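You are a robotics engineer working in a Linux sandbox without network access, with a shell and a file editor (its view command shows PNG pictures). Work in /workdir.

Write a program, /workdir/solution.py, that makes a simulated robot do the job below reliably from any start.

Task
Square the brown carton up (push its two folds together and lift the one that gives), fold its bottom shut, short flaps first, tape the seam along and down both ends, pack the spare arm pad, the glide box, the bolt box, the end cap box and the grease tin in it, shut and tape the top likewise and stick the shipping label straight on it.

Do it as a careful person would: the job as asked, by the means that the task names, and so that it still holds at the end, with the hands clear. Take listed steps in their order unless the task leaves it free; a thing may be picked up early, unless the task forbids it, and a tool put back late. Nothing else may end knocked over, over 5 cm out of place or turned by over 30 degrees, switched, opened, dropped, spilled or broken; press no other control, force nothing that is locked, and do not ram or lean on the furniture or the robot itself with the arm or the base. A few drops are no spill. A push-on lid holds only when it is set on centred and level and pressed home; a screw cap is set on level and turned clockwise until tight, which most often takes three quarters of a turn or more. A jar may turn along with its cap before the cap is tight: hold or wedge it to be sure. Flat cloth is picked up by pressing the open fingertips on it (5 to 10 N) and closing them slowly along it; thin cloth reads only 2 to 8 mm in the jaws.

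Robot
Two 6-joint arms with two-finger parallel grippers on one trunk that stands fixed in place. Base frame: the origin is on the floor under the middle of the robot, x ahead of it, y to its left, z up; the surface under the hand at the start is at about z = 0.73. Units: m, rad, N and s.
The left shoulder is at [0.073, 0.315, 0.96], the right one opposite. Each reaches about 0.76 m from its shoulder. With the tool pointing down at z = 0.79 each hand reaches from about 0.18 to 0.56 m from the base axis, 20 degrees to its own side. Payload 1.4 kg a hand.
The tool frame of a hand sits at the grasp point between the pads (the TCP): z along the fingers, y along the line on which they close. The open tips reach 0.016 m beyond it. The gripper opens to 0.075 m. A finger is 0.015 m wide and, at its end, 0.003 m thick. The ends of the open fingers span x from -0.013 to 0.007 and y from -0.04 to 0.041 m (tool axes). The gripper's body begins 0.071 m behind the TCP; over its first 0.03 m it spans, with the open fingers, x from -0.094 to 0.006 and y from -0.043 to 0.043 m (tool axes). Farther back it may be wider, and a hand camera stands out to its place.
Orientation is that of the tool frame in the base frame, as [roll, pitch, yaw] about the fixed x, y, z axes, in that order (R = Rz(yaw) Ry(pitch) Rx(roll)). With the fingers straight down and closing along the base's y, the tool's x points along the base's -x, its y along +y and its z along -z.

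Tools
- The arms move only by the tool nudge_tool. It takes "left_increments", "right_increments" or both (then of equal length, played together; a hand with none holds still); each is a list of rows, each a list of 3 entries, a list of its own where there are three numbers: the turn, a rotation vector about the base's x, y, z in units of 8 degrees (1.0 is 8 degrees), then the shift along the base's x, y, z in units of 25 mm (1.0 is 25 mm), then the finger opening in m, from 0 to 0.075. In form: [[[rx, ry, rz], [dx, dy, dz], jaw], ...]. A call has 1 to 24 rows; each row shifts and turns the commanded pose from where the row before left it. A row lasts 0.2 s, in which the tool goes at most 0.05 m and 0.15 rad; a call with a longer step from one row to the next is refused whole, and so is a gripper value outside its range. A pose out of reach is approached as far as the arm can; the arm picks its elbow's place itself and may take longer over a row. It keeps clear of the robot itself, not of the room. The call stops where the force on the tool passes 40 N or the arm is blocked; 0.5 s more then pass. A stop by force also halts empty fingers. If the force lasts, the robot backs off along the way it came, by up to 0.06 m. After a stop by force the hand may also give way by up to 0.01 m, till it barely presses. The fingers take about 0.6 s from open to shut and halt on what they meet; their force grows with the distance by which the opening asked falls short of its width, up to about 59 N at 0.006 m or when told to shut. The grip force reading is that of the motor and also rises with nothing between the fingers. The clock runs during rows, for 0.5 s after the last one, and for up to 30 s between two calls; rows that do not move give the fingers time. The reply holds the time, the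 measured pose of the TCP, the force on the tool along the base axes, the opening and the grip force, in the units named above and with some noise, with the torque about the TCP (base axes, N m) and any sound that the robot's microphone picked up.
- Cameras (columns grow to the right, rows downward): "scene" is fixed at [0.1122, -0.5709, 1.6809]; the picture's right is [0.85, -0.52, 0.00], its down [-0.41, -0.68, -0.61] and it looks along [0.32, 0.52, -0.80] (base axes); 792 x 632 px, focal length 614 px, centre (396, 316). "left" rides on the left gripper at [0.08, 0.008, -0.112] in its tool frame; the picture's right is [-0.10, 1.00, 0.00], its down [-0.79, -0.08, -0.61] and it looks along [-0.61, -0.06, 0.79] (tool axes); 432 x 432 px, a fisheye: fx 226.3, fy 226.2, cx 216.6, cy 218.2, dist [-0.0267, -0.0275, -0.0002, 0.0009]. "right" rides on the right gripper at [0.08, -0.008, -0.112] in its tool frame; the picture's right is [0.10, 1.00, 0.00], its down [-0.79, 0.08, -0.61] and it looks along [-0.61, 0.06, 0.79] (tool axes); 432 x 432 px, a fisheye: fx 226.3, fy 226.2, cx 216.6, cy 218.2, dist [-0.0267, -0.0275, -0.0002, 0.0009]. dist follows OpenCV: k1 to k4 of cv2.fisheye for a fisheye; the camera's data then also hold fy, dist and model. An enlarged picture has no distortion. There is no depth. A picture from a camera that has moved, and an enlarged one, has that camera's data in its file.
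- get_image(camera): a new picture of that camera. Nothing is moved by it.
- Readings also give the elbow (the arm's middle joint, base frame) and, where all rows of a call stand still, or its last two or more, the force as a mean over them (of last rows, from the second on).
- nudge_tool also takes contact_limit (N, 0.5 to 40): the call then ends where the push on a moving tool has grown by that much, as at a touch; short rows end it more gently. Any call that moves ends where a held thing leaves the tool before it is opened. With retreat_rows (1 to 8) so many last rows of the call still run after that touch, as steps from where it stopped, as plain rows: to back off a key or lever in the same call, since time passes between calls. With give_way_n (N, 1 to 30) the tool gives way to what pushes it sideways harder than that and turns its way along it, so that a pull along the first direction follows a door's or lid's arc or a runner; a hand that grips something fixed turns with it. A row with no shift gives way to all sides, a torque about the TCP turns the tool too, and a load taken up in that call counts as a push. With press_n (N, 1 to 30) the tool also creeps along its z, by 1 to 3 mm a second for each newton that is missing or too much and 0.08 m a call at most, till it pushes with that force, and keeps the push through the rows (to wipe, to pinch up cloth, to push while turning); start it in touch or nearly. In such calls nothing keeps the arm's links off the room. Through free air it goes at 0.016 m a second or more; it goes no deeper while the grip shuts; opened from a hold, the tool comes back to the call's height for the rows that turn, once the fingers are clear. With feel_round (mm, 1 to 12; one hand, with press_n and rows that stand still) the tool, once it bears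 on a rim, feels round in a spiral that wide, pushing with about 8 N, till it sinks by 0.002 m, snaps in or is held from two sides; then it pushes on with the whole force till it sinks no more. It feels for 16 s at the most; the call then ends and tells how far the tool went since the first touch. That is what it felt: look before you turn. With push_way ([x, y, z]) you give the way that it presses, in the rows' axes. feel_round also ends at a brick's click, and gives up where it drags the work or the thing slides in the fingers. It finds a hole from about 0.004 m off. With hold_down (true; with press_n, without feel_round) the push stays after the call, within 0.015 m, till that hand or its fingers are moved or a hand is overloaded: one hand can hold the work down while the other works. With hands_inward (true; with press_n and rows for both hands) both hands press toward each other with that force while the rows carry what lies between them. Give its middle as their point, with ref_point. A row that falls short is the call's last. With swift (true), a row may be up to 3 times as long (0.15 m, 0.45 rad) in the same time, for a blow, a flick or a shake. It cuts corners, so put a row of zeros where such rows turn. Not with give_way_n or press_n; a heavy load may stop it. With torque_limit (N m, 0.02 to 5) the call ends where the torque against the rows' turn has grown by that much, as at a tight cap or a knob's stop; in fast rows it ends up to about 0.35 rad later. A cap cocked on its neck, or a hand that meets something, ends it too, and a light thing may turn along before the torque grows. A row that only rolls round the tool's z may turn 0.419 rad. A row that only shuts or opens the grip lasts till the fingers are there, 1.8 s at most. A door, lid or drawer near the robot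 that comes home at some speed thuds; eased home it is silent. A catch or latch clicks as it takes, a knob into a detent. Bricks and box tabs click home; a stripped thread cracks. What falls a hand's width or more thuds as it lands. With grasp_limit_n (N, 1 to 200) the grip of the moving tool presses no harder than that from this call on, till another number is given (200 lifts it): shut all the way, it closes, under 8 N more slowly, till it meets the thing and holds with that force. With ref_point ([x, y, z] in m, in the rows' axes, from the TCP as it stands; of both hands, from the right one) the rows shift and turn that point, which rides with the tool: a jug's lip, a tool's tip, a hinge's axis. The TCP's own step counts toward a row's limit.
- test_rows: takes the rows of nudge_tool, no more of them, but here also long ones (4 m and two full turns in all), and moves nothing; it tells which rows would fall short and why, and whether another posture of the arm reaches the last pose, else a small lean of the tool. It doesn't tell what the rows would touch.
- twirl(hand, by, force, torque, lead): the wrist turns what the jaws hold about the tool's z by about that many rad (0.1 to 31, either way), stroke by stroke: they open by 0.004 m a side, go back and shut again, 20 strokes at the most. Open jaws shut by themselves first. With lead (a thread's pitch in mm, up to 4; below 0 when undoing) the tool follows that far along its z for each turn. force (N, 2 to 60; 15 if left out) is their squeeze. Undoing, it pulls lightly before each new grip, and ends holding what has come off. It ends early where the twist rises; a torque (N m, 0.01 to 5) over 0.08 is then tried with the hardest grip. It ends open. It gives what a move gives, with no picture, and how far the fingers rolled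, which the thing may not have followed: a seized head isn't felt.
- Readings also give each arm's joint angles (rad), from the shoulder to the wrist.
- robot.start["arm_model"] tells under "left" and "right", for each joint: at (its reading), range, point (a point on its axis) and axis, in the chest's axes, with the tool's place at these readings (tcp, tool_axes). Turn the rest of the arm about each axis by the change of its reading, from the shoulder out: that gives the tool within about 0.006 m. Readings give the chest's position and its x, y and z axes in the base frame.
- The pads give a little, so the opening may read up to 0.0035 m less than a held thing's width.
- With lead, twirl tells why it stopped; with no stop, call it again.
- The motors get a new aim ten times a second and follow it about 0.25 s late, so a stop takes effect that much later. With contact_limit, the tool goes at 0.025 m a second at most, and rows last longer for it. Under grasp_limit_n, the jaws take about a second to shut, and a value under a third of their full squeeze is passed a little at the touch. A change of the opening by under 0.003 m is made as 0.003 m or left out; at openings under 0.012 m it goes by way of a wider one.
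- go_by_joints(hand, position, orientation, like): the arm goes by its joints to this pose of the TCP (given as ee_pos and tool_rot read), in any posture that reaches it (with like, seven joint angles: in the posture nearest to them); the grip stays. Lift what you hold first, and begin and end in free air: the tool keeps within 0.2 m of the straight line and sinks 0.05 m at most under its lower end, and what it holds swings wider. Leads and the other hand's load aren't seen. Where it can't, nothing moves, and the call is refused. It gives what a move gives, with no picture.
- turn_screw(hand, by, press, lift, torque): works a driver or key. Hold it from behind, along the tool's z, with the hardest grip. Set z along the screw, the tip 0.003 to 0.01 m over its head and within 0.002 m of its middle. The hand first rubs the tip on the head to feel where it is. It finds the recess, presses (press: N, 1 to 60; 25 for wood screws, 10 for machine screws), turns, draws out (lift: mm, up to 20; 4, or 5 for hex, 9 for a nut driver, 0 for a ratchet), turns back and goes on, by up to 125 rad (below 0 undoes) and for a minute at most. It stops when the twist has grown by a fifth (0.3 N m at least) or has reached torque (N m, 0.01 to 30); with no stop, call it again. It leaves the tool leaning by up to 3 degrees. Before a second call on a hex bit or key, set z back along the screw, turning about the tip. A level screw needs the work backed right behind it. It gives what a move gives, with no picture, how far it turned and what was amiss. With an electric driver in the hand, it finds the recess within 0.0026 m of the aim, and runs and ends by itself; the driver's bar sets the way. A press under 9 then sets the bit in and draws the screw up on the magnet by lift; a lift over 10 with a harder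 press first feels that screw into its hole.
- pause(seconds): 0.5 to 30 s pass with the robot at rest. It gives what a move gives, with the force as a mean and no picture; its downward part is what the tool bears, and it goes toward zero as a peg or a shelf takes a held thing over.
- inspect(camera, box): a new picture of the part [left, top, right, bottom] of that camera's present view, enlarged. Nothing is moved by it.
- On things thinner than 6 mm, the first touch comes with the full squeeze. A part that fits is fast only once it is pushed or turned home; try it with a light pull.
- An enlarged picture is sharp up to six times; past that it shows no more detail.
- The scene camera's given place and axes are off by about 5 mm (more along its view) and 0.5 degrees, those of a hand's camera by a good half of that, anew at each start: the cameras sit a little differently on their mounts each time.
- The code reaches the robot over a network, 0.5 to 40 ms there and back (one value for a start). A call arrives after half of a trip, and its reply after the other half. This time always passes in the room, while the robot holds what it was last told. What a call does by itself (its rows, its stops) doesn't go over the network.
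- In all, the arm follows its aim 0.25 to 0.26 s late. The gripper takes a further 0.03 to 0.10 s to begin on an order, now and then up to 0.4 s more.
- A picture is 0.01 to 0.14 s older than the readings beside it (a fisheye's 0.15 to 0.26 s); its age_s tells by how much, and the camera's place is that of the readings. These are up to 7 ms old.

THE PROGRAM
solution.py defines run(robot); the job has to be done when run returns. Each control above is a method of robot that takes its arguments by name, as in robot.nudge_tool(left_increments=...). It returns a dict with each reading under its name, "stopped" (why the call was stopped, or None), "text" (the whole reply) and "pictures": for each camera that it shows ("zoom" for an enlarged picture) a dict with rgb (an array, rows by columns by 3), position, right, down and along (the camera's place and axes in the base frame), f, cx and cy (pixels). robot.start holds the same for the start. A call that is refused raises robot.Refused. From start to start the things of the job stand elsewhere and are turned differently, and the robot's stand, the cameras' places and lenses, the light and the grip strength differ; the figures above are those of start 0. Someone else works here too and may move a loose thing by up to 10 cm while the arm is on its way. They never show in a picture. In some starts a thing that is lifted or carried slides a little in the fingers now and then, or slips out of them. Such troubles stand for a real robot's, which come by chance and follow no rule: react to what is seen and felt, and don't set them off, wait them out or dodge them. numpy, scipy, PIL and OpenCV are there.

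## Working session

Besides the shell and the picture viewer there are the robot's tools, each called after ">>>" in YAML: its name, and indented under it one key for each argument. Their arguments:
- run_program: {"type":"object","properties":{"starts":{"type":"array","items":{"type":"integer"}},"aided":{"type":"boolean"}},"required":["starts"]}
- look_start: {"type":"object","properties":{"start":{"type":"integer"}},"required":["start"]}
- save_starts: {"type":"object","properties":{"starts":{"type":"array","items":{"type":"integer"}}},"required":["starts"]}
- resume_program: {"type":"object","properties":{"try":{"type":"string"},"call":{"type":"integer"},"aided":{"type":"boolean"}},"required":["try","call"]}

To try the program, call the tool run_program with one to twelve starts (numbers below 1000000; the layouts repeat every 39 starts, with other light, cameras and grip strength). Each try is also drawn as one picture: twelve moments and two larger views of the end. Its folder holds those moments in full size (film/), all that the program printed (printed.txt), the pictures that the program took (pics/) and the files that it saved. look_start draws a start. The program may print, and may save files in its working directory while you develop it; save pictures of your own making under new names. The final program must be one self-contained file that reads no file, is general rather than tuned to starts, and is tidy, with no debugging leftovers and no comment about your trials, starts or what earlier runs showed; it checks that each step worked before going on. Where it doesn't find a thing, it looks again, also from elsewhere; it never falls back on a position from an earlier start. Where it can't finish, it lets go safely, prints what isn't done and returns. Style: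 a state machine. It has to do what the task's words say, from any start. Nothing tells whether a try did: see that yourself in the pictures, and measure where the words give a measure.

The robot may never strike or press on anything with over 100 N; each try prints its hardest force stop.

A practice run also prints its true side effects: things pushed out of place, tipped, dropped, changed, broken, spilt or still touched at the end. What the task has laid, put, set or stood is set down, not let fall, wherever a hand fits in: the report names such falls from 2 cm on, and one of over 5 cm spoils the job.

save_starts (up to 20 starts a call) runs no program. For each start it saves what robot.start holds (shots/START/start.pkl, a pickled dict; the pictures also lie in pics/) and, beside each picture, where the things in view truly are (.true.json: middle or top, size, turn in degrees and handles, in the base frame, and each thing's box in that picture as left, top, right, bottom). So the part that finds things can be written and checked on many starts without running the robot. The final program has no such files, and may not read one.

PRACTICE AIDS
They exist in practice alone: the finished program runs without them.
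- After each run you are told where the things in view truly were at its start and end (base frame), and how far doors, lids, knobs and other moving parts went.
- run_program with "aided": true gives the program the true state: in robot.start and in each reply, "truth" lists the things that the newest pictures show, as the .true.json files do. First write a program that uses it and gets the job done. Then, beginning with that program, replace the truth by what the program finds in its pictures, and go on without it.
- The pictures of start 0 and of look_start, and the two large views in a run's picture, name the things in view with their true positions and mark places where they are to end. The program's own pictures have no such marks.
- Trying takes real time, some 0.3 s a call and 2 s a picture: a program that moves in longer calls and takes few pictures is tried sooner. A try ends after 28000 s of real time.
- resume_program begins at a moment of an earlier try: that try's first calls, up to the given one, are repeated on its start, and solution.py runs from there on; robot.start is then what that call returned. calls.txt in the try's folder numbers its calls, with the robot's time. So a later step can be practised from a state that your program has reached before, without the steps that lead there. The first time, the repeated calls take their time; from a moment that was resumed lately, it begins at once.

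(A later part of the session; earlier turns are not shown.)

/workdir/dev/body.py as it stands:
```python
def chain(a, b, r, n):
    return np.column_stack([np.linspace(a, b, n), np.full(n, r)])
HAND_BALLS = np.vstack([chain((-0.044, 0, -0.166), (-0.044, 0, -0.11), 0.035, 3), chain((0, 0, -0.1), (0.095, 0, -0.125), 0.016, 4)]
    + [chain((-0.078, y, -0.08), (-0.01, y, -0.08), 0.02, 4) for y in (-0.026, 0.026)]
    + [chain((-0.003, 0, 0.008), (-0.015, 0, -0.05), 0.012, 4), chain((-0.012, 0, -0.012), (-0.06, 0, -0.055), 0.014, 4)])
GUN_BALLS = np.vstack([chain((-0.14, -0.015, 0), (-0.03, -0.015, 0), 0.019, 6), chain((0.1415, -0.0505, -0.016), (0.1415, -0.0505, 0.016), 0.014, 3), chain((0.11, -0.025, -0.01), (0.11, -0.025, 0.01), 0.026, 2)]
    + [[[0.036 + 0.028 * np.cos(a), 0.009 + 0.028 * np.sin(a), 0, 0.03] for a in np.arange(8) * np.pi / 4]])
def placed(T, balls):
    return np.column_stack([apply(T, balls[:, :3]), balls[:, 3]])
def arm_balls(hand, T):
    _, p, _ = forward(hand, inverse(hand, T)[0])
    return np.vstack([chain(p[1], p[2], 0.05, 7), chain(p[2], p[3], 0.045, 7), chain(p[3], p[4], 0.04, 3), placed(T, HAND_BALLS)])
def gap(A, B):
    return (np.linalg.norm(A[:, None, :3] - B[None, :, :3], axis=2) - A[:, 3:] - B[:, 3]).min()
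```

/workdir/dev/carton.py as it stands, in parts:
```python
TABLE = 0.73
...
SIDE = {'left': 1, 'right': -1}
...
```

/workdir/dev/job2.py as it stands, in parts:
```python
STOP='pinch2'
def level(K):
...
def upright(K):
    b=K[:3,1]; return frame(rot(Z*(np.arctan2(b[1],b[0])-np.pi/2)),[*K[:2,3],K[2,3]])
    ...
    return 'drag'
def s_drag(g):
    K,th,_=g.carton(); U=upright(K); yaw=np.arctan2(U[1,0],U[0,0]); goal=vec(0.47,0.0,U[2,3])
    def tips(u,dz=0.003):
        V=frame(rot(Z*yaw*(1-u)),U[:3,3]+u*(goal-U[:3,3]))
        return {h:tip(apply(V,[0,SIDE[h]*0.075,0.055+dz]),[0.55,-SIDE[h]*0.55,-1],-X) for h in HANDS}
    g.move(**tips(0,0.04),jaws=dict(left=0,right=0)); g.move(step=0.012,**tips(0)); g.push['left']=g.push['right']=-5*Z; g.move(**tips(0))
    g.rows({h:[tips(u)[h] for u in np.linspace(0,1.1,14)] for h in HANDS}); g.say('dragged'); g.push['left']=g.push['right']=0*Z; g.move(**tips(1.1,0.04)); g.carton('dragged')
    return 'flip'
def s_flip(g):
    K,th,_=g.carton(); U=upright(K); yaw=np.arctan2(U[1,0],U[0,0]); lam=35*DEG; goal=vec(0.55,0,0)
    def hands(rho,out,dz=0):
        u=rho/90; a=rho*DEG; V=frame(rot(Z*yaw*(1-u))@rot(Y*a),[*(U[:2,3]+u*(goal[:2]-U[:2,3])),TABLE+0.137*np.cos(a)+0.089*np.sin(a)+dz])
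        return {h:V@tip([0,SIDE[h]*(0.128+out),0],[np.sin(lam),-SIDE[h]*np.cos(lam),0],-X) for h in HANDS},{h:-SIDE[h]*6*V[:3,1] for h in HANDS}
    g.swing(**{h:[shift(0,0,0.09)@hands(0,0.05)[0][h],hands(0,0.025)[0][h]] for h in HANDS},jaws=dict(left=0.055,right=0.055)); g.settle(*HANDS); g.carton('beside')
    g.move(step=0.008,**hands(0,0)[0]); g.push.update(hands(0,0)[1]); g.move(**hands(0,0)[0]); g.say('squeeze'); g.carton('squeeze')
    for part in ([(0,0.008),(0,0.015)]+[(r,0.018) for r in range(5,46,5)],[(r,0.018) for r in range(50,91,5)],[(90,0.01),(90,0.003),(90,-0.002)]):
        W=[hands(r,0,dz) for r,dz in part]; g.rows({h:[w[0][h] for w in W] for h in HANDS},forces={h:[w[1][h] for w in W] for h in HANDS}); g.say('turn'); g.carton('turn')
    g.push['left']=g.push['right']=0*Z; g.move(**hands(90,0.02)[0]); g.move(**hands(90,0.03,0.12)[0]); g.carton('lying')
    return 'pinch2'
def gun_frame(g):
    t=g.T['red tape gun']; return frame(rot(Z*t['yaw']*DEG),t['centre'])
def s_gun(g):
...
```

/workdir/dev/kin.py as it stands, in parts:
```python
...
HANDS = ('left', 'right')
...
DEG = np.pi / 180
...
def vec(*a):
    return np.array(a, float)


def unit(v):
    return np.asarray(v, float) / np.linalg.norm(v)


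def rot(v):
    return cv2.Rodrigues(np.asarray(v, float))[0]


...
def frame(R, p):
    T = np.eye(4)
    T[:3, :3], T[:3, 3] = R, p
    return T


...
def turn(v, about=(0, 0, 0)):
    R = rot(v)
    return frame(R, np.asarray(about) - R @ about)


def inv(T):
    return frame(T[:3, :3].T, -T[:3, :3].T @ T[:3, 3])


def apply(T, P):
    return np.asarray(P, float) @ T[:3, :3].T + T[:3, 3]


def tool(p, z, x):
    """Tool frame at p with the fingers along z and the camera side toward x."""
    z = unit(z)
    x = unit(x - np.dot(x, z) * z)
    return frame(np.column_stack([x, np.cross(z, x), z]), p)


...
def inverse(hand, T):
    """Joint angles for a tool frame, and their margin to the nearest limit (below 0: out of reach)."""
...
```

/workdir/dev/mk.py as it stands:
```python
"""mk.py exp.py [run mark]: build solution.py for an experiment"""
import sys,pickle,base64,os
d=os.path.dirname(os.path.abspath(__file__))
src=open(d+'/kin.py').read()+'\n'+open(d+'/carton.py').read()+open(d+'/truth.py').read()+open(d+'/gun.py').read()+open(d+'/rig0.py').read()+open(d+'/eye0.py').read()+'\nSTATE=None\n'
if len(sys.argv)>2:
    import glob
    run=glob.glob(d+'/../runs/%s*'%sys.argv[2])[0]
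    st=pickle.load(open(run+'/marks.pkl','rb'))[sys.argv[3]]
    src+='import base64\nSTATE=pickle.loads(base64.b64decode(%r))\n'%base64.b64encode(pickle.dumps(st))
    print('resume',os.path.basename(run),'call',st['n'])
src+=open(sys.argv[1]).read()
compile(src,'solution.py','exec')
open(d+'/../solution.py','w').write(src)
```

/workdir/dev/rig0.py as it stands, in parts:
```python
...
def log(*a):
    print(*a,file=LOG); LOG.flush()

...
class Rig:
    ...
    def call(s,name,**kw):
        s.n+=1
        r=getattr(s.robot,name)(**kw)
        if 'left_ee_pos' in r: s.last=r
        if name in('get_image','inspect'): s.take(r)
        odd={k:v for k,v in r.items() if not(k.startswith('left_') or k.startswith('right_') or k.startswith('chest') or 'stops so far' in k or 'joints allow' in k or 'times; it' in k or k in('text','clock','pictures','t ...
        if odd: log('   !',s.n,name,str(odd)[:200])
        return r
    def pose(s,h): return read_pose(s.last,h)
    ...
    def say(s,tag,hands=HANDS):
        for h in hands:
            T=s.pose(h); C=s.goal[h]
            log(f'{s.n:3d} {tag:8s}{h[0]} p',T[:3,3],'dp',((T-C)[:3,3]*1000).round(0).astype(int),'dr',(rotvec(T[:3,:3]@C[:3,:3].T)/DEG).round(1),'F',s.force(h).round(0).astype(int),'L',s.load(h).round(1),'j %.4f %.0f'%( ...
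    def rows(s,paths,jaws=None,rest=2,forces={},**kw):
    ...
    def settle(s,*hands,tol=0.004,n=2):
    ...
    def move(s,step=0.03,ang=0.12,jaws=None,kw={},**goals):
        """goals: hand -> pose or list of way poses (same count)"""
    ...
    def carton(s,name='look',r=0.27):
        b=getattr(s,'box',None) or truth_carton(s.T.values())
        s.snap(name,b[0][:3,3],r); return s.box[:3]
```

View /workdir/start0/pics/000_scene.png

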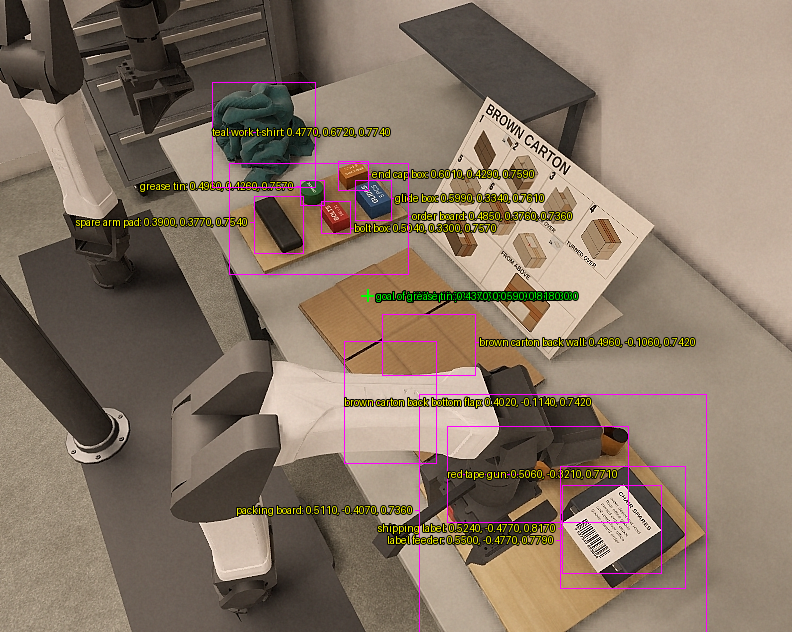

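```bash
cd /workdir; tail -32 runs/050_start5/log.txt | cut -c1-220; Q=1 dev/v 3 0.45 's1[0-2]*.png'
```

```text
     s06_gun K [ 0.457 -0.024  0.866] a[-0. -0. -1.] b[-0.77  0.64  0.  ] open 89 bot:90/94/90/91 top:2/-0/2/-0
    gun moved [ 0.63  -2.279  2.297]
MARK drag call 210
     s07_look K [ 0.456 -0.024  0.866] a[-0. -0. -1.] b[-0.77  0.64 -0.  ] open 89 bot:90/94/90/91 top:1/-0/2/-0
215 dragged l p [0.451 0.079 0.93 ] dp [-20  -5  -6] dr [-0.8  4.1 -1.2] F [-10   1   4] L [ 2.3  1.2 -4.9] j 0.0002 0
215 dragged r p [ 0.466 -0.086  0.937] dp [ 8 -7  0] dr [-0.9 -1.6 -1.5] F [9 1 4] L [-2.3  0.  -3. ] j 0.0000 40
     s08_dragged K [ 0.468 -0.012  0.866] a[-0.  0. -1.] b[-0.22  0.98  0.  ] open 89 bot:90/94/90/91 top:1/-0/2/-0
MARK flip call 218
     s09_look K [ 0.468 -0.012  0.866] a[-0.  0. -1.] b[-0.22  0.98  0.  ] open 89 bot:90/94/90/91 top:1/-0/2/-0
   unreachable left 8 [ 0.016  0.688  2.653 -1.77  -0.752 -1.571]
   ! 220 nudge_tool {'stopped': 'stopped in row 13 (left hand): the force on the tool passed its limit at 40 N (the readings are from after the stop); the commanded pose is now the measured one', 'stopped in row 13 (left
     s10_beside K [0.429 0.035 0.887] a[ 0.01 -0.2  -0.98] b[-0.07  0.98 -0.2 ] open 89 bot:90/94/90/91 top:1/-0/2/-0
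   unreachable left 0 [ 0.022  0.576  2.576 -1.556 -0.698 -1.664]
   ! 222 nudge_tool {'stopped': 'stopped in row 7 (left hand): the force on the tool passed its limit at 40 N (the readings are from after the stop); the commanded pose is now the measured one', 'stopped in row 7 (left h
   unreachable left 0 [-0.043  0.654  2.554 -1.629 -0.649 -1.689]
   ! 223 nudge_tool {'stopped': 'stopped in row 5 (left hand): the force on the tool passed its limit at 40 N (the readings are from after the stop); the commanded pose is now the measured one', 'stopped in row 5 (left h
223 squeeze l p [0.473 0.138 0.944] dp [0 0 0] dr [0. 0. 0.] F [3 0 3] L [0. 0. 0.] j 0.0540 0
223 squeeze r p [ 0.492 -0.16   0.89 ] dp [0 0 0] dr [0. 0. 0.] F [ 3  0 -5] L [0. 0. 0.] j 0.0553 0
     s11_squeeze K [0.438 0.005 0.866] a[-0.  0. -1.] b[-0.07  1.    0.  ] open 89 bot:90/94/90/91 top:1/-0/2/-0
   unreachable left 0 [-0.116  0.89   2.584 -1.903 -0.62  -1.571]
   ! 225 nudge_tool {'stopped': 'stopped in row 4 (left hand): the force on the tool passed its limit at 40 N (the readings are from after the stop); the commanded pose is now the measured one', 'stopped in row 4 (left h
225 turn    l p [0.474 0.137 0.944] dp [0 0 0] dr [0. 0. 0.] F [2 0 2] L [0. 0. 0.] j 0.0542 0
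225 turn    r p [ 0.49  -0.151  0.895] dp [0 0 0] dr [0. 0. 0.] F [ 0  0 -1] L [0. 0. 0.] j 0.0553 0
     s12_turn K [0.44  0.005 0.866] a[-0. -0. -1.] b[-0.07  1.   -0.  ] open 89 bot:90/94/90/91 top:1/-0/2/-0
227 turn    l p [0.555 0.126 0.929] dp [  5 -15  83] dr [-16.2  -1.7  -0.6] F [-6  1 14] L [  5.2  -6.2 -13.4] j 0.0544 0
227 turn    r p [ 0.552 -0.14   0.848] dp [2 1 1] dr [-0.3  0.5  0.2] F [-9 -4  2] L [ 1.8  6.4 -0.3] j 0.0553 0
     s13_turn K [0.466 0.    0.869] a[-0.08 -0.   -1.  ] b[-0.04  1.    0.  ] open 89 bot:90/94/90/91 top:1/-0/14/-0
229 turn    l p [0.555 0.126 0.926] dp [  5 -15 100] dr [-20.   -0.8  -0.5] F [-7  2 18] L [  8.4  -7.7 -16.6] j 0.0544 0
229 turn    r p [ 0.553 -0.141  0.831] dp [3 1 5] dr [-0.4  0.1  0.3] F [-3 -5  3] L [ 2.1  6.5 -0.4] j 0.0553 0
     s14_turn K [0.467 0.    0.867] a[-0.07 -0.   -1.  ] b[-0.04  1.    0.  ] open 89 bot:90/94/90/90 top:1/-0/16/-0
     s15_lying K [ 0.434 -0.007  0.866] a[-0.  0. -1.] b[-0.09  1.    0.  ] open 89 bot:90/94/90/90 top:1/1/16/-0
MARK pinch2 call 234
/workdir/runs/050_start5
```

View /workdir/view/m.png

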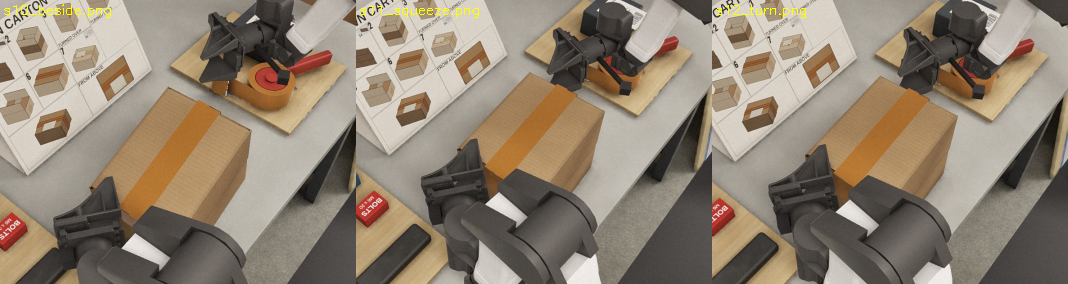

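```bash
cd /workdir/dev; cat > scan10.py <<'E'
exec(open('kin.py').read()); exec(open('carton.py').read())
np.set_printoptions(precision=2,suppress=True,linewidth=170)
def tip(p,z,x): return tool(vec(*p)-0.016*unit(z),z,vec(*x))
def hand(h,p,lam,phi,roll):
    d=vec(np.cos(phi*DEG),0,-np.sin(phi*DEG)); z=np.sin(lam*DEG)*d-SIDE[h]*np.cos(lam*DEG)*Y
    return tip(p,z,vec(-np.sin(phi*DEG),0,-np.cos(phi*DEG)))@turn(Z*roll*SIDE[h]*DEG)
for lam in (30,45,60):
  for roll in (0,90,-90):
    print('lam',lam,'roll',roll)
    for x,z in ((.36,.86),(.42,.86),(.48,.9),(.53,.875)):
        ok=[phi for phi in range(-30,150,5) if inverse('left',hand('left',[x,.124,z],lam,phi,roll))[1]>0.1]
        print('   ',x,z,(ok[0],ok[-1]) if ok else None,end='')
    print()
E
python3 scan10.py
```

```text
lam 30 roll 0
    0.36 0.86 (20, 135)    0.42 0.86 (15, 120)    0.48 0.9 (5, 105)    0.53 0.875 (0, 90)
lam 30 roll 90
    0.36 0.86 (35, 130)    0.42 0.86 (25, 120)    0.48 0.9 (15, 110)    0.53 0.875 (10, 100)
lam 30 roll -90
    0.36 0.86 (25, 140)    0.42 0.86 (15, 130)    0.48 0.9 (5, 115)    0.53 0.875 (0, 105)
lam 45 roll 0
    0.36 0.86 (25, 125)    0.42 0.86 (15, 115)    0.48 0.9 (5, 100)    0.53 0.875 (5, 90)
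lam 45 roll 90
    0.36 0.86 (40, 125)    0.42 0.86 (25, 115)    0.48 0.9 (15, 105)    0.53 0.875 (15, 95)
lam 45 roll -90
    0.36 0.86 (30, 130)    0.42 0.86 (20, 125)    0.48 0.9 (10, 110)    0.53 0.875 (5, 100)
lam 60 roll 0
    0.36 0.86 (25, 120)    0.42 0.86 (15, 110)    0.48 0.9 (5, 95)    0.53 0.875 (5, 85)
lam 60 roll 90
    0.36 0.86 (35, 120)    0.42 0.86 (25, 110)    0.48 0.9 (15, 100)    0.53 0.875 (10, 95)
lam 60 roll -90
    0.36 0.86 (35, 125)    0.42 0.86 (25, 115)    0.48 0.9 (10, 105)    0.53 0.875 (10, 95)
```

```bash
cd /workdir/dev; python3 - <<'E'
s=open('job2.py').read()
a=s.index('def s_flip(g):'); b=s.index('def gun_frame(g):')
s=s[:a]+'''def s_flip(g):
    K,th,_=g.carton(); U=upright(K); yaw=np.arctan2(U[1,0],U[0,0]); lam=45*DEG; goal=vec(0.53,0,0)
    def hands(rho,out,dz=0):
        u=rho/90; a=rho*DEG; V=frame(rot(Z*yaw*(1-u)),[*(U[:2,3]+u*(goal[:2]-U[:2,3])),TABLE+0.137*np.cos(a)+0.089*np.sin(a)+dz]); phi=np.interp(rho,[0,75],[25,98])*DEG
        d=vec(np.cos(phi),0,-np.sin(phi)); p=rot(Y*a)@vec(-0.05,0,-0.008)
        return {h:V@tip(p+SIDE[h]*(0.129+out)*Y,np.sin(lam)*d-SIDE[h]*np.cos(lam)*Y,np.cross(Y,d)) for h in HANDS},{h:-SIDE[h]*6*V[:3,1] for h in HANDS}
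    g.move(**{h:[hands(0,0.03,0.1)[0][h],hands(0,0.025)[0][h]] for h in HANDS},jaws=dict(left=0,right=0)); g.settle(*HANDS); g.carton('beside')
    g.move(step=0.008,**hands(0,0)[0]); g.push.update(hands(0,0)[1]); g.move(**hands(0,0)[0]); g.say('squeeze'); g.carton('squeeze')
    for part in ([(0,0.008),(0,0.015)]+[(r,0.015) for r in range(5,46,5)],[(r,0.015) for r in range(50,91,5)],[(90,0.01),(90,0.003),(90,-0.004),(90,-0.008)]):
        W=[hands(r,0,dz) for r,dz in part]; g.rows({h:[w[0][h] for w in W] for h in HANDS},forces={h:[w[1][h] for w in W] for h in HANDS}); g.say('turn'); g.carton('turn')
    g.push['left']=g.push['right']=0*Z; g.move(**hands(90,0.02)[0]); g.move(**hands(90,0.03,0.08)[0]); g.carton('lying')
    return 'pinch2'
'''+s[b:]
open('job2.py','w').write(s)
E
python3 mk.py job2.py 050 flip
```

```text
resume 050_start5 call 218
```

>>> resume_program:
  try: "050_start5"
  call: 218
  aided: true

```text
start 5: the program ran to its end; ended at 384 s after 18 calls; force stops 0; side effects: none; picture: runs/051_start5/film.png
truly, at the start (base frame, m): brown carton middle [0.44, 0.025, 0.732], turned -90.0 degrees; spare arm pad middle [0.52, 0.318, 0.754], turned 90.0 degrees; brown carton inside top [0.395, 0.025, 0.818], turned -90.0 degrees; glide box middle [0.73, 0.278, 0.761], turned 90.0 degrees; bolt box middle [0.635, 0.273, 0.757], turned 90.0 degrees; end cap box middle [0.73, 0.373, 0.759], turned 180.0 degrees; grease tin middle [0.625, 0.368, 0.757], turned 90.0 degrees; shipping label middle [0.535, -0.515, 0.817], turned -90.0 degrees; brown carton back bottom flap middle [0.346, -0.145, 0.742], turned to 0.0 degrees (shut 90.0, open 0.0); brown carton front bottom flap middle [0.346, 0.025, 0.732], turned to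 0.0 degrees (shut 90.0, open 0.0); brown carton back wall middle [0.44, -0.145, 0.742], turned to 178.0 degrees (shut 90.0, open 0.0); brown carton left bottom flap middle [0.35, 0.06, 0.739], turned to 0.0 degrees (shut 90.0, open 0.0); brown carton left wall middle [0.44, 0.06, 0.739], turned to 2.0 degrees (shut 90.0, open 0.0); brown carton back top flap middle [0.534, -0.145, 0.742], turned to 0.0 degrees (shut 90.0, open 0.0); brown carton front top flap middle [0.534, 0.025, 0.732], turned to 0.0 degrees (shut 90.0, open 0.0); brown carton left top flap middle [0.53, 0.06, 0.739], turned to 0.0 degrees (shut 90.0, open 0.0)
truly, at the end (base frame, m): brown carton middle [0.548, 0.003, 0.905], turned -91.0 degrees; spare arm pad middle [0.52, 0.318, 0.754], turned 90.0 degrees; glide box middle [0.73, 0.278, 0.761], turned 90.0 degrees; bolt box middle [0.635, 0.273, 0.757], turned 90.0 degrees; end cap box middle [0.73, 0.373, 0.759], turned 180.0 degrees; grease tin middle [0.625, 0.368, 0.757], turned 90.0 degrees; shipping label middle [0.535, -0.515, 0.817], turned -90.0 degrees; brown carton right wall middle [0.546, -0.12, 0.819], turned to 89.2 degrees (shut 90.0, open 0.0); brown carton left wall middle [0.55, 0.124, 0.818], turned to 89.2 degrees (shut 90.0, open 0.0); brown carton right top flap middle [0.456, -0.119, 0.819], turned to 0.0 degrees (shut 90.0, open 0.0); brown carton left bottom flap middle [0.594, 0.08, 0.819], turned to 92.1 degrees (shut 90.0, open 0.0); brown carton left top flap middle [0.46, 0.125, 0.818], turned to -0.0 degrees (shut 90.0, open 0.0); brown carton front bottom flap middle [0.598, 0.002, 0.862], turned to 90.3 degrees (shut 90.0, open 0.0); brown carton front top flap middle [0.454, 0.004, 0.905], turned to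 0.3 degrees (shut 90.0, open 0.0); brown carton back bottom flap middle [0.598, 0.0, 0.775], turned to 90.3 degrees (shut 90.0, open 0.0); brown carton back wall middle [0.548, 0.001, 0.732], turned to 90.8 degrees (shut 90.0, open 0.0)
truly, parts that move: brown carton back bottom flap turns from 90 (shut) to 0 (open) degrees: 0 at the start, 0 to 90.4 on the way, 90.3 at the end; brown carton front bottom flap turns from 90 (shut) to 0 (open) degrees: 0 at the start, 0 to 90.5 on the way, 90.3 at the end; brown carton back wall turns from 90 (shut) to 0 (open) degrees: 178 at the start, 90.8 to 178 on the way, 90.8 at the end; brown carton left bottom flap turns from 90 (shut) to 0 (open) degrees: 0 at the start, 0 to 94 on the way, 92.1 at the end; brown carton left wall turns from 90 (shut) to 0 (open) degrees: 2 at the start, 2 to 89.2 on the way, 89.2 at the end; brown carton back top flap turns from 90 (shut) to 0 (open) degrees: 0 at the start, 0 to 0 on the way, 0 at the end; brown carton front top flap turns from 90 (shut) to 0 (open) degrees: 0 at the start, -0.3 to 1.3 on the way, 0.3 at the end; brown carton left top flap turns from 90 (shut) to 0 (open) degrees: 0 at the start, 0 to 0 on the way, -0 at the end
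```

```bash
cd /workdir; dev/v 3 0.42 's0[2-7]*.png'
```

```text
/workdir/runs/051_start5
     s01_look K [ 0.467 -0.011  0.866] a[-0.  0. -1.] b[-0.24  0.97  0.  ] open 89 bot:90/94/90/92 top:0/-0/2/-0
     s02_beside K [ 0.467 -0.011  0.866] a[-0.  0. -1.] b[-0.24  0.97  0.  ] open 89 bot:90/94/90/92 top:0/-0/2/-0
225 squeeze l p [0.374 0.106 0.867] dp [ 0 -4  3] dr [-0.7 -0.7 -0.6] F [-4  8  4] L [-0.4 -3.4  0.8] j 0.0002 0
225 squeeze r p [ 0.438 -0.157  0.863] dp [-4  5 -1] dr [0.4 0.7 1.1] F [ 7 -6 -4] L [-1.5  4.4  1. ] j 0.0000 40
     s03_squeeze K [ 0.467 -0.011  0.866] a[-0.  0. -1.] b[-0.24  0.97  0.  ] open 89 bot:90/94/90/91 top:0/-0/2/-0
227 turn    l p [0.435 0.124 0.947] dp [-2 -4  2] dr [-0.7 -0.8 -0.4] F [-7  4 -2] L [-0.2 -3.9  0.9] j 0.0002 0
227 turn    r p [ 0.466 -0.145  0.949] dp [-4  6  4] dr [ 1.1 -0.2  0.7] F [-8 -5 -3] L [-0.8  4.9  0.3] j 0.0000 40
     s04_turn K [ 0.468 -0.008  0.86 ] a[-0.99 -0.12 -0.03] b[-0.12  0.99  0.02] open 89 bot:90/92/90/91 top:0/-0/2/0
   unreachable right 5 [0.082 1.283 0.24  1.716 0.79  0.058]
229 turn    l p [0.534 0.14  0.906] dp [10  0 11] dr [-1.6 -5.8  0.9] F [-8  6  2] L [-1.  -6.2 -1.6] j 0.0002 0
229 turn    r p [ 0.536 -0.133  0.903] dp [12  7  8] dr [ 1.7 -7.6  0.5] F [-5 -6  2] L [-3.4  3.7  0.8] j 0.0000 40
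     s05_turn K [0.547 0.002 0.818] a[-1. -0. -0.] b[-0.  1. -0.] open 89 bot:90/92/90/91 top:0/-0/2/0
   unreachable left 0 [-0.08   1.35   0.24   1.61  -0.793 -0.114]
231 turn    l p [0.53  0.139 0.879] dp [ 7 -2  7] dr [-2.2 -2.9  0.3] F [-5  6  1] L [-1.9 -5.8 -1.5] j 0.0002 0
231 turn    r p [ 0.53  -0.133  0.883] dp [ 7  7 11] dr [ 2.  -3.8  0.2] F [-7 -6  2] L [-3.1  4.2  0.2] j 0.0000 40
     s06_turn K [0.548 0.002 0.819] a[-1.    0.01  0.  ] b[0.01 1.   0.  ] open 89 bot:90/92/90/91 top:0/-0/2/0
   unreachable left 0 [-0.042  1.37   0.24   1.629 -0.79  -0.06 ]
   unreachable left 0 [-0.036  1.321  0.24   1.685 -0.79  -0.051]
     s07_lying K [0.548 0.002 0.818] a[-1.    0.02 -0.  ] b[ 0.02  1.   -0.  ] open 89 bot:90/92/90/91 top:0/-0/2/0
MARK pinch2 call 236
```

View /workdir/view/m.png

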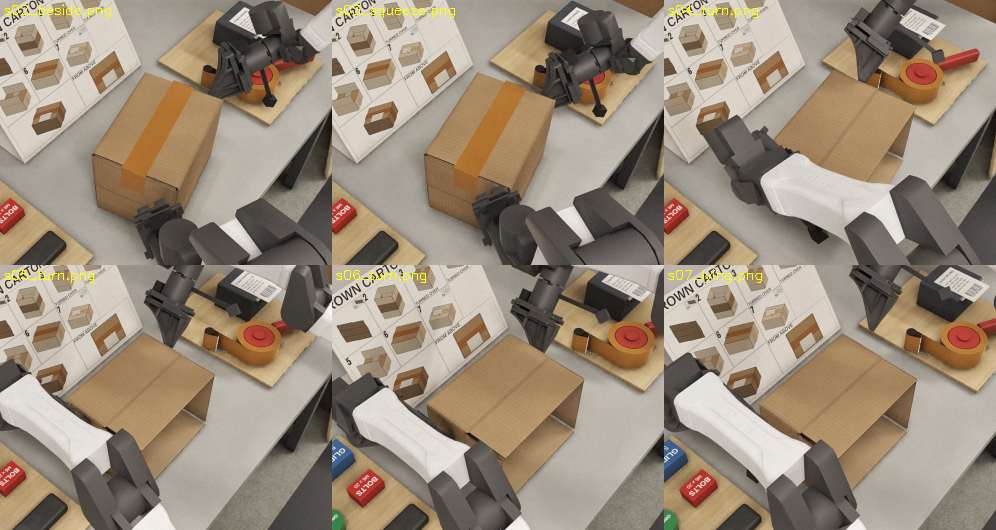

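```bash
cd /workdir/dev; cat > scan11.py <<'E'
exec(open('kin.py').read()); exec(open('carton.py').read()); exec(open('body.py').read())
np.set_printoptions(precision=2,suppress=True,linewidth=170)
def tip(p,z,x): return tool(vec(*p)-0.016*unit(z),z,vec(*x))
for name,ax,half in(('long',0,.089),('end',1,.124)):
 for cx,cy,yaw in((.46,-.04,50),(.44,-.02,30)):
  U=frame(rot(Z*yaw*DEG),[cx,cy,TABLE]); n0=U[:3,ax]
  for h in HANDS:
    n=SIDE[h]*n0; t=np.cross(Z,n0); res=[]
    for lam in (25,35,45,55,65):
      for az in range(-80,81,10):
        for roll in range(-90,91,30):
          z=-np.cos(lam*DEG)*n+np.sin(lam*DEG)*(-np.cos(az*DEG)*Z+np.sin(az*DEG)*t); m=9;c=9;low=9
          for hz in(.07,.20):
            p=apply(U,[0,0,hz])+half*n; T=tip(p,z,-X)@turn(Z*roll*DEG); m=min(m,inverse(h,T)[1])
            B=arm_balls(h,T); far=np.linalg.norm(B[:,:3]-p,axis=1); k=(far>.04)&(far<.25)
            c=min(c,((B[k,:3]-p)@n-B[k,3]).min()); low=min(low,(B[far>.06,2]-B[far>.06,3]).min()-TABLE)
          res.append((min(m/.3,c/.015,low/.07),lam,az,roll,m,c,low))
    res.sort(reverse=True); print(name,yaw,h,np.array(res[0]),np.array(res[3]))
E
python3 scan11.py
```

```text
long 50 left [  1.23  55.   -40.    30.     0.41   0.02   0.1 ] [  0.99  45.   -50.     0.     0.41   0.03   0.07]
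long 50 right [  1.33  55.   -30.    60.     0.44   0.02   0.1 ] [  1.28  55.   -10.    60.     0.54   0.02   0.1 ]
long 30 left [  0.46  55.   -50.   -90.     0.28   0.01   0.03] [  0.22  65.   -30.   -90.     0.14   0.     0.07]
long 30 right [  1.27  45.   -30.    60.     0.38   0.02   0.09] [  1.05  45.   -10.    60.     0.32   0.02   0.1 ]
end 50 left [  1.21  35.     0.   -30.     0.37   0.02   0.08] [  1.15  35.    10.   -30.     0.4    0.02   0.08]
end 50 right [  0.51  55.   -70.   -30.     0.26   0.01   0.05] [  0.2   55.   -70.   -60.     0.26   0.02   0.01]
end 30 left [  1.37  45.   -10.   -30.     0.52   0.02   0.1 ] [  1.24  45.     0.   -30.     0.63   0.02   0.09]
end 30 right [  1.25  45.   -40.   -30.     0.47   0.02   0.09] [  1.1   55.   -50.   -30.     0.62   0.02   0.08]
```

```bash
cd /workdir/dev; python3 - <<'E'
s=open('job2.py').read()
a=s.index('def s_drag(g):'); b=s.index('def gun_frame(g):')
s=s[:a]+'''def s_drag(g):
    K,th,_=g.carton(); U=upright(K); U[2,3]=TABLE; c=U[:3,0]
    def hands(z,out=0,spin=0,U=U):
        W={}
        for h,lam,az,roll in(('left',50,-45,20),('right',50,-20,60)):
            n=SIDE[h]*U[:3,0]; p=apply(U,[0,0,z])+(0.094+out)*n; d=-np.cos(lam*DEG)*n+np.sin(lam*DEG)*(-np.cos(az*DEG)*Z+np.sin(az*DEG)*np.cross(Z,n))
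            W[h]=turn(U[:3,0]*spin*DEG,p)@tip(p,d,-X)@turn(Z*roll*DEG)
        return W
    g.move(**{h:[hands(0.22,0.04)[h],hands(0.071,0.025)[h]] for h in HANDS},jaws=dict(left=0,right=0)); g.settle(*HANDS); g.carton('beside')
    g.move(step=0.008,**hands(0.071)); g.push.update({h:-SIDE[h]*6*c for h in HANDS}); g.move(**hands(0.071)); g.say('squeeze'); g.carton('squeeze')
    g.move(step=0.012,**hands(0.12)); g.carton('up')
    g.move(step=0.012,**hands(0.195,spin=15)); g.say('up'); g.carton('up'); g.carton('up2'); g.call('pause',seconds=2); g.carton('up3')
    g.move(step=0.012,**hands(0.14)); g.carton('down'); g.move(step=0.008,**hands(0.115)); g.say('down'); g.carton('down')
    g.push['left']=g.push['right']=0*Z; g.move(**hands(0.12,0.025)); g.move(**hands(0.23,0.04)); g.carton('stood')
    return 'pack'
'''+s[b:]
s=s.replace("STOP='pinch2'","STOP='pack'")
open('job2.py','w').write(s)
E
python3 mk.py job2.py 050 drag
```

```text
resume 050_start5 call 210
```

>>> resume_program:
  try: "050_start5"
  call: 210
  aided: true

```text
start 5: the program ran to its end; ended at 376 s after 23 calls; force stops 0; side effects: none; picture: runs/052_start5/film.png
truly, at the start (base frame, m): brown carton middle [0.44, 0.025, 0.732], turned -90.0 degrees; spare arm pad middle [0.52, 0.318, 0.754], turned 90.0 degrees; brown carton inside top [0.395, 0.025, 0.818], turned -90.0 degrees; glide box middle [0.73, 0.278, 0.761], turned 90.0 degrees; bolt box middle [0.635, 0.273, 0.757], turned 90.0 degrees; end cap box middle [0.73, 0.373, 0.759], turned 180.0 degrees; grease tin middle [0.625, 0.368, 0.757], turned 90.0 degrees; shipping label middle [0.535, -0.515, 0.817], turned -90.0 degrees; brown carton back bottom flap middle [0.346, -0.145, 0.742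], turned to 0.0 degrees (shut 90.0, open 0.0); brown carton front bottom flap middle [0.346, 0.025, 0.732], turned to 0.0 degrees (shut 90.0, open 0.0); brown carton back wall middle [0.44, -0.145, 0.742], turned to 178.0 degrees (shut 90.0, open 0.0); brown carton left bottom flap middle [0.35, 0.06, 0.739], turned to 0.0 degrees (shut 90.0, open 0.0); brown carton left wall middle [0.44, 0.06, 0.739], turned to 2.0 degrees (shut 90.0, open 0.0); brown carton back top flap middle [0.534, -0.145, 0.742], turned to 0.0 degrees (shut 90.0, open 0.0); brown carton front top flap middle [0.534, 0.025, 0.732], turned to 0.0 degrees (shut 90.0, open 0.0); brown carton left top flap middle [0.53, 0.06, 0.739], turned to 0.0 degrees (shut 90.0, open 0.0)
truly, at the end (base frame, m): brown carton middle [0.38, -0.11, 0.782], turned 135.0 degrees; spare arm pad middle [0.52, 0.318, 0.754], turned 90.0 degrees; brown carton inside top [0.441, -0.048, 0.738], turned 135.0 degrees; glide box middle [0.73, 0.278, 0.761], turned 90.0 degrees; bolt box middle [0.635, 0.273, 0.757], turned 90.0 degrees; end cap box middle [0.73, 0.373, 0.759], turned 180.0 degrees; grease tin middle [0.625, 0.368, 0.757], turned 90.0 degrees; shipping label middle [0.535, -0.515, 0.817], turned -90.0 degrees; brown carton front top flap middle [0.379, -0.111, 0.876], turned to -1.7 degrees (shut 90.0, open 0.0); brown carton back top flap middle [0.502, 0.017, 0.876], turned to -3.9 degrees (shut 90.0, open 0.0); brown carton left top flap middle [0.527, -0.133, 0.872], turned to -0.1 degrees (shut 90.0, open 0.0); brown carton right top flap middle [0.353, 0.038, 0.872], turned to 0.2 degrees (shut 90.0, open 0.0); brown carton back wall middle [0.5, 0.015, 0.782], turned to 90.8 degrees (shut 90.0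, open 0.0); brown carton left wall middle [0.527, -0.133, 0.782], turned to 89.2 degrees (shut 90.0, open 0.0); brown carton front bottom flap middle [0.41, -0.079, 0.732], turned to 90.3 degrees (shut 90.0, open 0.0); brown carton right wall middle [0.353, 0.039, 0.782], turned to 89.2 degrees (shut 90.0, open 0.0)
truly, parts that move: brown carton back bottom flap turns from 90 (shut) to 0 (open) degrees: 0 at the start, 0 to 90.4 on the way, 90.3 at the end; brown carton front bottom flap turns from 90 (shut) to 0 (open) degrees: 0 at the start, 0 to 90.5 on the way, 90.3 at the end; brown carton back wall turns from 90 (shut) to 0 (open) degrees: 178 at the start, 90.8 to 178 on the way, 90.8 at the end; brown carton left bottom flap turns from 90 (shut) to 0 (open) degrees: 0 at the start, 0 to 94 on the way, 91.1 at the end; brown carton left wall turns from 90 (shut) to 0 (open) degrees: 2 at the start, 2 to 89.2 on the way, 89.2 at the end; brown carton back top flap turns from 90 (shut) to 0 (open) degrees: 0 at the start, -17.3 to 8 on the way, -3.9 at the end; brown carton front top flap turns from 90 (shut) to 0 (open) degrees: 0 at the start, -1.7 to 23.6 on the way, -1.7 at the end; brown carton left top flap turns from 90 (shut) to 0 (open) degrees: 0 at the start, -0.1 to 0 on the way, -0.1 at the end
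```

```bash
cd /workdir; dev/v 4 0.33 's0[3-9]*.png s10*.png'
```

```text
/workdir/runs/052_start5
     s01_look K [ 0.456 -0.023  0.866] a[-0. -0. -1.] b[-0.77  0.64 -0.  ] open 89 bot:90/94/90/92 top:1/-0/2/-0
   unreachable left 11 [-0.142  1.23   0.24   1.442 -0.981  0.08 ]
     s02_beside K [ 0.456 -0.023  0.866] a[-0.  0. -1.] b[-0.77  0.64  0.  ] open 89 bot:90/94/90/92 top:1/-0/1/-0
217 squeeze l p [0.51  0.062 0.804] dp [-6  0 -6] dr [-0.   1.3 -0.3] F [13  4 -3] L [-3.6 -4.3  0.7] j 0.0000 0
217 squeeze r p [ 0.397 -0.107  0.816] dp [ 5 -1  3] dr [ 0.2 -1.2 -0.2] F [-7 -6  3] L [ 4.1  5.6 -0.5] j 0.0000 40
     s03_squeeze K [ 0.456 -0.023  0.866] a[-0.  0. -1.] b[-0.78  0.63  0.  ] open 89 bot:90/94/90/91 top:2/-0/3/-0
     s04_up K [ 0.477 -0.04   0.904] a[-0.32  0.23 -0.92] b[-0.71  0.58  0.4 ] open 89 bot:90/94/90/91 top:2/-0/4/-0
   unreachable left 5 [-0.233  1.28   0.24   1.498 -0.858 -0.035]
221 up      l p [0.495 0.043 0.942] dp [-22 -18   6] dr [-2.2 -1.3 -1.8] F [-3  3 -2] L [-1.6  1.2  2.8] j 0.0004 0
221 up      r p [ 0.407 -0.103  0.948] dp [12  5 13] dr [ 1.7 -4.3  0.1] F [-1  0 -4] L [ 0.8  0.7 -0. ] j 0.0000 40
     s05_up K [ 0.442 -0.031  0.782] a[-0.  0.  1.] b[ 0.78 -0.63  0.  ] open 89 bot:90/94/90/91 top:1/-0/1/0
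     s06_up2 K [ 0.442 -0.031  0.782] a[-0.  0.  1.] b[ 0.78 -0.63  0.  ] open 89 bot:90/94/90/91 top:1/-0/1/0
     s07_up3 K [ 0.442 -0.031  0.782] a[-0.  0.  1.] b[ 0.78 -0.63  0.  ] open 89 bot:90/94/90/91 top:1/-0/1/0
   unreachable left 0 [-0.231  1.28   0.24   1.485 -0.865 -0.034]
     s08_down K [ 0.441 -0.028  0.782] a[0. 0. 1.] b[ 0.79 -0.61 -0.  ] open 89 bot:90/94/90/91 top:12/-0/6/0
228 down    l p [0.483 0.036 0.923] dp [-33 -27  70] dr [-12.2   8.3  -4.4] F [-2  4 14] L [  3.7  -4.1 -10.6] j 0.0000 0
228 down    r p [ 0.422 -0.077  0.927] dp [29 29 70] dr [ 10.3 -14.3   4.7] F [-3  1 15] L [ 0.3 -3.7 -7.7] j 0.0000 40
     s09_down K [ 0.441 -0.028  0.782] a[0. 0. 1.] b[ 0.79 -0.61 -0.  ] open 89 bot:90/94/90/91 top:24/-0/8/0
   unreachable left 3 [-0.142  1.212  0.24   1.46  -0.981  0.08 ]
     s10_stood K [ 0.44  -0.047  0.782] a[0. 0. 1.] b[ 0.71 -0.7   0.  ] open 89 bot:90/94/90/91 top:-2/-0/-4/0
MARK pack call 233
```

View /workdir/view/m.png

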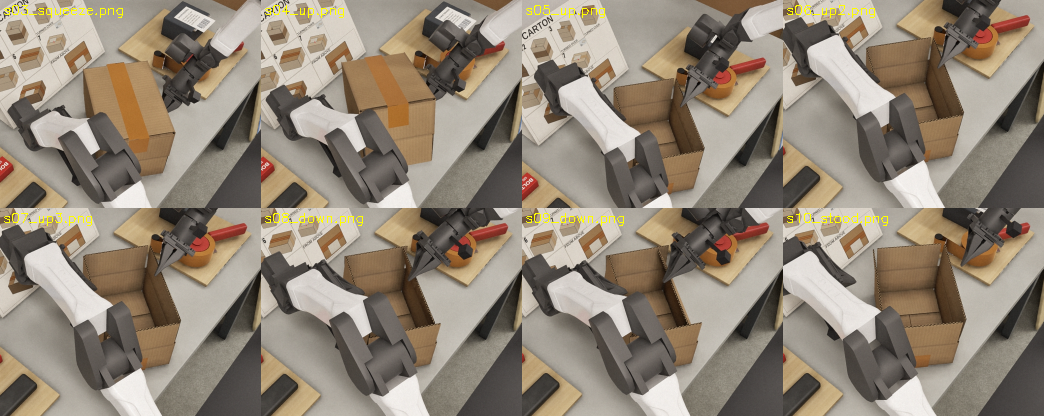

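```bash
cd /workdir/dev; python3 - <<'E'
s=open('job2.py').read()
a=s.index("    g.move(**{h:[hands(0.22,0.04)[h]"); b=s.index('def gun_frame(g):')
s=s[:a]+'''    g.move(**{h:[hands(0.21,0.03)[h],hands(0.101,0.025)[h]] for h in HANDS},jaws=dict(left=0,right=0)); g.settle(*HANDS); g.carton('beside')
    def where(tag):
        K=g.carton(tag)[0]; log('    tips',[(apply(inv(K)@g.pose(h),0.016*Z)*1000).round() for h in HANDS])
    g.move(step=0.008,**hands(0.101)); g.push.update({h:-SIDE[h]*10*c for h in HANDS}); g.move(**hands(0.101)); g.say('squeeze'); where('squeeze')
    V=frame(U[:3,:3],[0.43,-0.02,TABLE])
    g.move(step=0.012,**hands(0.125)); where('up')
    g.move(step=0.012,**hands(0.145,U=V,spin=10)); where('up')
    g.move(step=0.008,**hands(0.178,U=V,spin=15)); g.say('up'); where('up'); g.call('pause',seconds=2); where('up3')
    g.move(step=0.012,**hands(0.12,U=V,spin=15)); where('down'); g.move(step=0.008,**hands(0.088,U=V,spin=15)); g.say('down'); where('down')
    g.push['left']=g.push['right']=0*Z; g.move(**hands(0.095,0.025,U=V)); g.move(**hands(0.21,0.03,U=V)); g.carton('stood')
    return 'pack'
'''+s[b:]
open('job2.py','w').write(s)
E
python3 mk.py job2.py 050 drag
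```

```text
resume 050_start5 call 210
```

>>> resume_program:
  try: "050_start5"
  call: 210
  aided: true

```text
start 5: the program ran to its end; ended at 377 s after 24 calls; force stops 0; side effects: none; picture: runs/053_start5/film.png
truly, at the start (base frame, m): brown carton middle [0.44, 0.025, 0.732], turned -90.0 degrees; spare arm pad middle [0.52, 0.318, 0.754], turned 90.0 degrees; brown carton inside top [0.395, 0.025, 0.818], turned -90.0 degrees; glide box middle [0.73, 0.278, 0.761], turned 90.0 degrees; bolt box middle [0.635, 0.273, 0.757], turned 90.0 degrees; end cap box middle [0.73, 0.373, 0.759], turned 180.0 degrees; grease tin middle [0.625, 0.368, 0.757], turned 90.0 degrees; shipping label middle [0.535, -0.515, 0.817], turned -90.0 degrees; brown carton back bottom flap middle [0.346, -0.145, 0.742], turned to 0.0 degrees (shut 90.0, open 0.0); brown carton front bottom flap middle [0.346, 0.025, 0.732], turned to 0.0 degrees (shut 90.0, open 0.0); brown carton back wall middle [0.44, -0.145, 0.742], turned to 178.0 degrees (shut 90.0, open 0.0); brown carton left bottom flap middle [0.35, 0.06, 0.739], turned to 0.0 degrees (shut 90.0, open 0.0); brown carton left wall middle [0.44, 0.06, 0.739], turned to 2.0 degrees (shut 90.0, open 0.0); brown carton back top flap middle [0.534, -0.145, 0.742], turned to 0.0 degrees (shut 90.0, open 0.0); brown carton front top flap middle [0.534, 0.025, 0.732], turned to 0.0 degrees (shut 90.0, open 0.0); brown carton left top flap middle [0.53, 0.06, 0.739], turned to 0.0 degrees (shut 90.0, open 0.0)
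truly, at the end (base frame, m): brown carton middle [0.375, -0.099, 0.782], turned 139.0 degrees; spare arm pad middle [0.52, 0.318, 0.754], turned 90.0 degrees; glide box middle [0.73, 0.278, 0.761], turned 90.0 degrees; bolt box middle [0.635, 0.273, 0.757], turned 90.0 degrees; end cap box middle [0.73, 0.373, 0.759], turned 180.0 degrees; grease tin middle [0.625, 0.368, 0.757], turned 90.0 degrees; shipping label middle [0.535, -0.515, 0.817], turned -90.0 degrees; brown carton front top flap middle [0.376, -0.098, 0.876], turned to 1.2 degrees (shut 90.0, open 0.0); brown carton back top flap middle [0.488, 0.033, 0.876], turned to 1.0 degrees (shut 90.0, open 0.0); brown carton back wall middle [0.488, 0.033, 0.782], turned to 90.8 degrees (shut 90.0, open 0.0); brown carton right top flap middle [0.34, 0.047, 0.872], turned to 0.0 degrees (shut 90.0, open 0.0); brown carton left top flap middle [0.523, -0.113, 0.872], turned to -0.0 degrees (shut 90.0, open 0.0); brown carton front bottom flap middle [0.404, -0.066, 0.732], turned to 90.3 degrees (shut 90.0, open 0.0); brown carton back bottom flap middle [0.46, 0.001, 0.732], turned to 90.3 degrees (shut 90.0, open 0.0); brown carton right wall middle [0.34, 0.048, 0.782], turned to 89.2 degrees (shut 90.0, open 0.0); brown carton left wall middle [0.523, -0.113, 0.782], turned to 89.2 degrees (shut 90.0, open 0.0)
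truly, parts that move: brown carton back bottom flap turns from 90 (shut) to 0 (open) degrees: 0 at the start, 0 to 90.4 on the way, 90.3 at the end; brown carton front bottom flap turns from 90 (shut) to 0 (open) degrees: 0 at the start, 0 to 90.4 on the way, 90.3 at the end; brown carton back wall turns from 90 (shut) to 0 (open) degrees: 178 at the start, 90.8 to 178 on the way, 90.8 at the end; brown carton left bottom flap turns from 90 (shut) to 0 (open) degrees: 0 at the start, 0 to 94 on the way, 91.2 at the end; brown carton left wall turns from 90 (shut) to 0 (open) degrees: 2 at the start, 2 to 89.2 on the way, 89.2 at the end; brown carton back top flap turns from 90 (shut) to 0 (open) degrees: 0 at the start, 0 to 1.1 on the way, 1 at the end; brown carton front top flap turns from 90 (shut) to 0 (open) degrees: 0 at the start, 0 to 1.3 on the way, 1.2 at the end; brown carton left top flap turns from 90 (shut) to 0 (open) degrees: 0 at the start, 0 to 0 on the way, -0 at the end
```

```bash
cd /workdir; dev/v 4 0.33 's0[3-9]*.png s10*.png'
```

```text
/workdir/runs/053_start5
     s01_look K [ 0.456 -0.023  0.866] a[ 0. -0. -1.] b[-0.77  0.64 -0.  ] open 89 bot:90/94/90/92 top:1/-0/2/0
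     s02_beside K [ 0.456 -0.023  0.866] a[-0.  0. -1.] b[-0.77  0.64  0.  ] open 89 bot:90/94/90/92 top:1/-0/1/0
217 squeeze l p [0.509 0.061 0.835] dp [-7 -1 -5] dr [-0.4  1.5 -0.6] F [15  7 -2] L [-6.  -6.6  0.8] j 0.0000 0
217 squeeze r p [ 0.395 -0.106  0.844] dp [2 0 1] dr [ 0.2 -0.8  0.1] F [-11  -9   3] L [ 6.5  8.6 -0.6] j 0.0000 40
     s03_squeeze K [ 0.455 -0.024  0.866] a[-0. -0. -1.] b[-0.78  0.63  0.  ] open 89 bot:90/94/90/91 top:1/-0/1/0
    tips [array([40.,  4., 89.]), array([ 34.,  -0., -92.])]
     s04_up K [ 0.455 -0.025  0.887] a[ 0.01  0.02 -1.  ] b[-0.78  0.63  0.01] open 89 bot:90/94/90/91 top:1/-0/1/0
    tips [array([40.,  4., 90.]), array([ 32.,  -1., -91.])]
     s05_up K [ 0.437 -0.032  0.903] a[-0.22  0.27 -0.94] b[-0.74  0.58  0.34] open 89 bot:90/94/90/91 top:1/-0/1/0
    tips [array([39.,  5., 90.]), array([ 32.,   1., -92.])]
223 up      l p [0.483 0.059 0.93 ] dp [-9 -5 12] dr [-1.9  1.5 -0.7] F [-9  9 -1] L [-5.3 -6.5 -0.8] j 0.0000 0
223 up      r p [ 0.367 -0.106  0.904] dp [ -2  -1 -14] dr [-2.1  0.7 -0.2] F [-5 -5 -7] L [5.4 6.1 2.7] j 0.0000 40
     s06_up K [0.393 0.004 0.872] a[ 0.71 -0.58  0.4 ] b[ 0.36 -0.19 -0.91] open 89 bot:90/94/90/91 top:1/-0/1/0
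    tips [array([ 56., -20.,  90.]), array([ 48., -10., -91.])]
     s07_up3 K [ 0.415 -0.008  0.855] a[ 0.36 -0.42  0.83] b[ 0.67 -0.5  -0.54] open 89 bot:90/94/90/91 top:1/-0/1/0
    tips [array([ 56., -19.,  90.]), array([ 52.,  -9., -91.])]
     s08_down K [ 0.433 -0.025  0.798] a[ 0.06 -0.1   0.99] b[ 0.73 -0.67 -0.11] open 89 bot:90/91/90/91 top:1/-0/1/0
    tips [array([ 54., -18.,  89.]), array([ 49.,  -6., -92.])]
229 down    l p [0.488 0.06  0.845] dp [-4 -4 17] dr [-0.7  0.5 -0.2] F [4 9 7] L [-5.3 -6.9 -0.5] j 0.0002 0
229 down    r p [ 0.368 -0.104  0.84 ] dp [-1  1 12] dr [2.4 0.4 0.2] F [ -6 -11   8] L [ 8.7 11.9 -3.5] j 0.0000 40
     s09_down K [ 0.437 -0.028  0.782] a[-0.  0.  1.] b[ 0.72 -0.69  0.  ] open 89 bot:90/91/90/91 top:1/-0/1/0
    tips [array([ 52., -18.,  89.]), array([ 48.,  -6., -92.])]
     s10_stood K [ 0.432 -0.033  0.782] a[-0. -0.  1.] b[ 0.75 -0.66 -0.  ] open 89 bot:90/91/90/91 top:1/-0/1/0
MARK pack call 234
```

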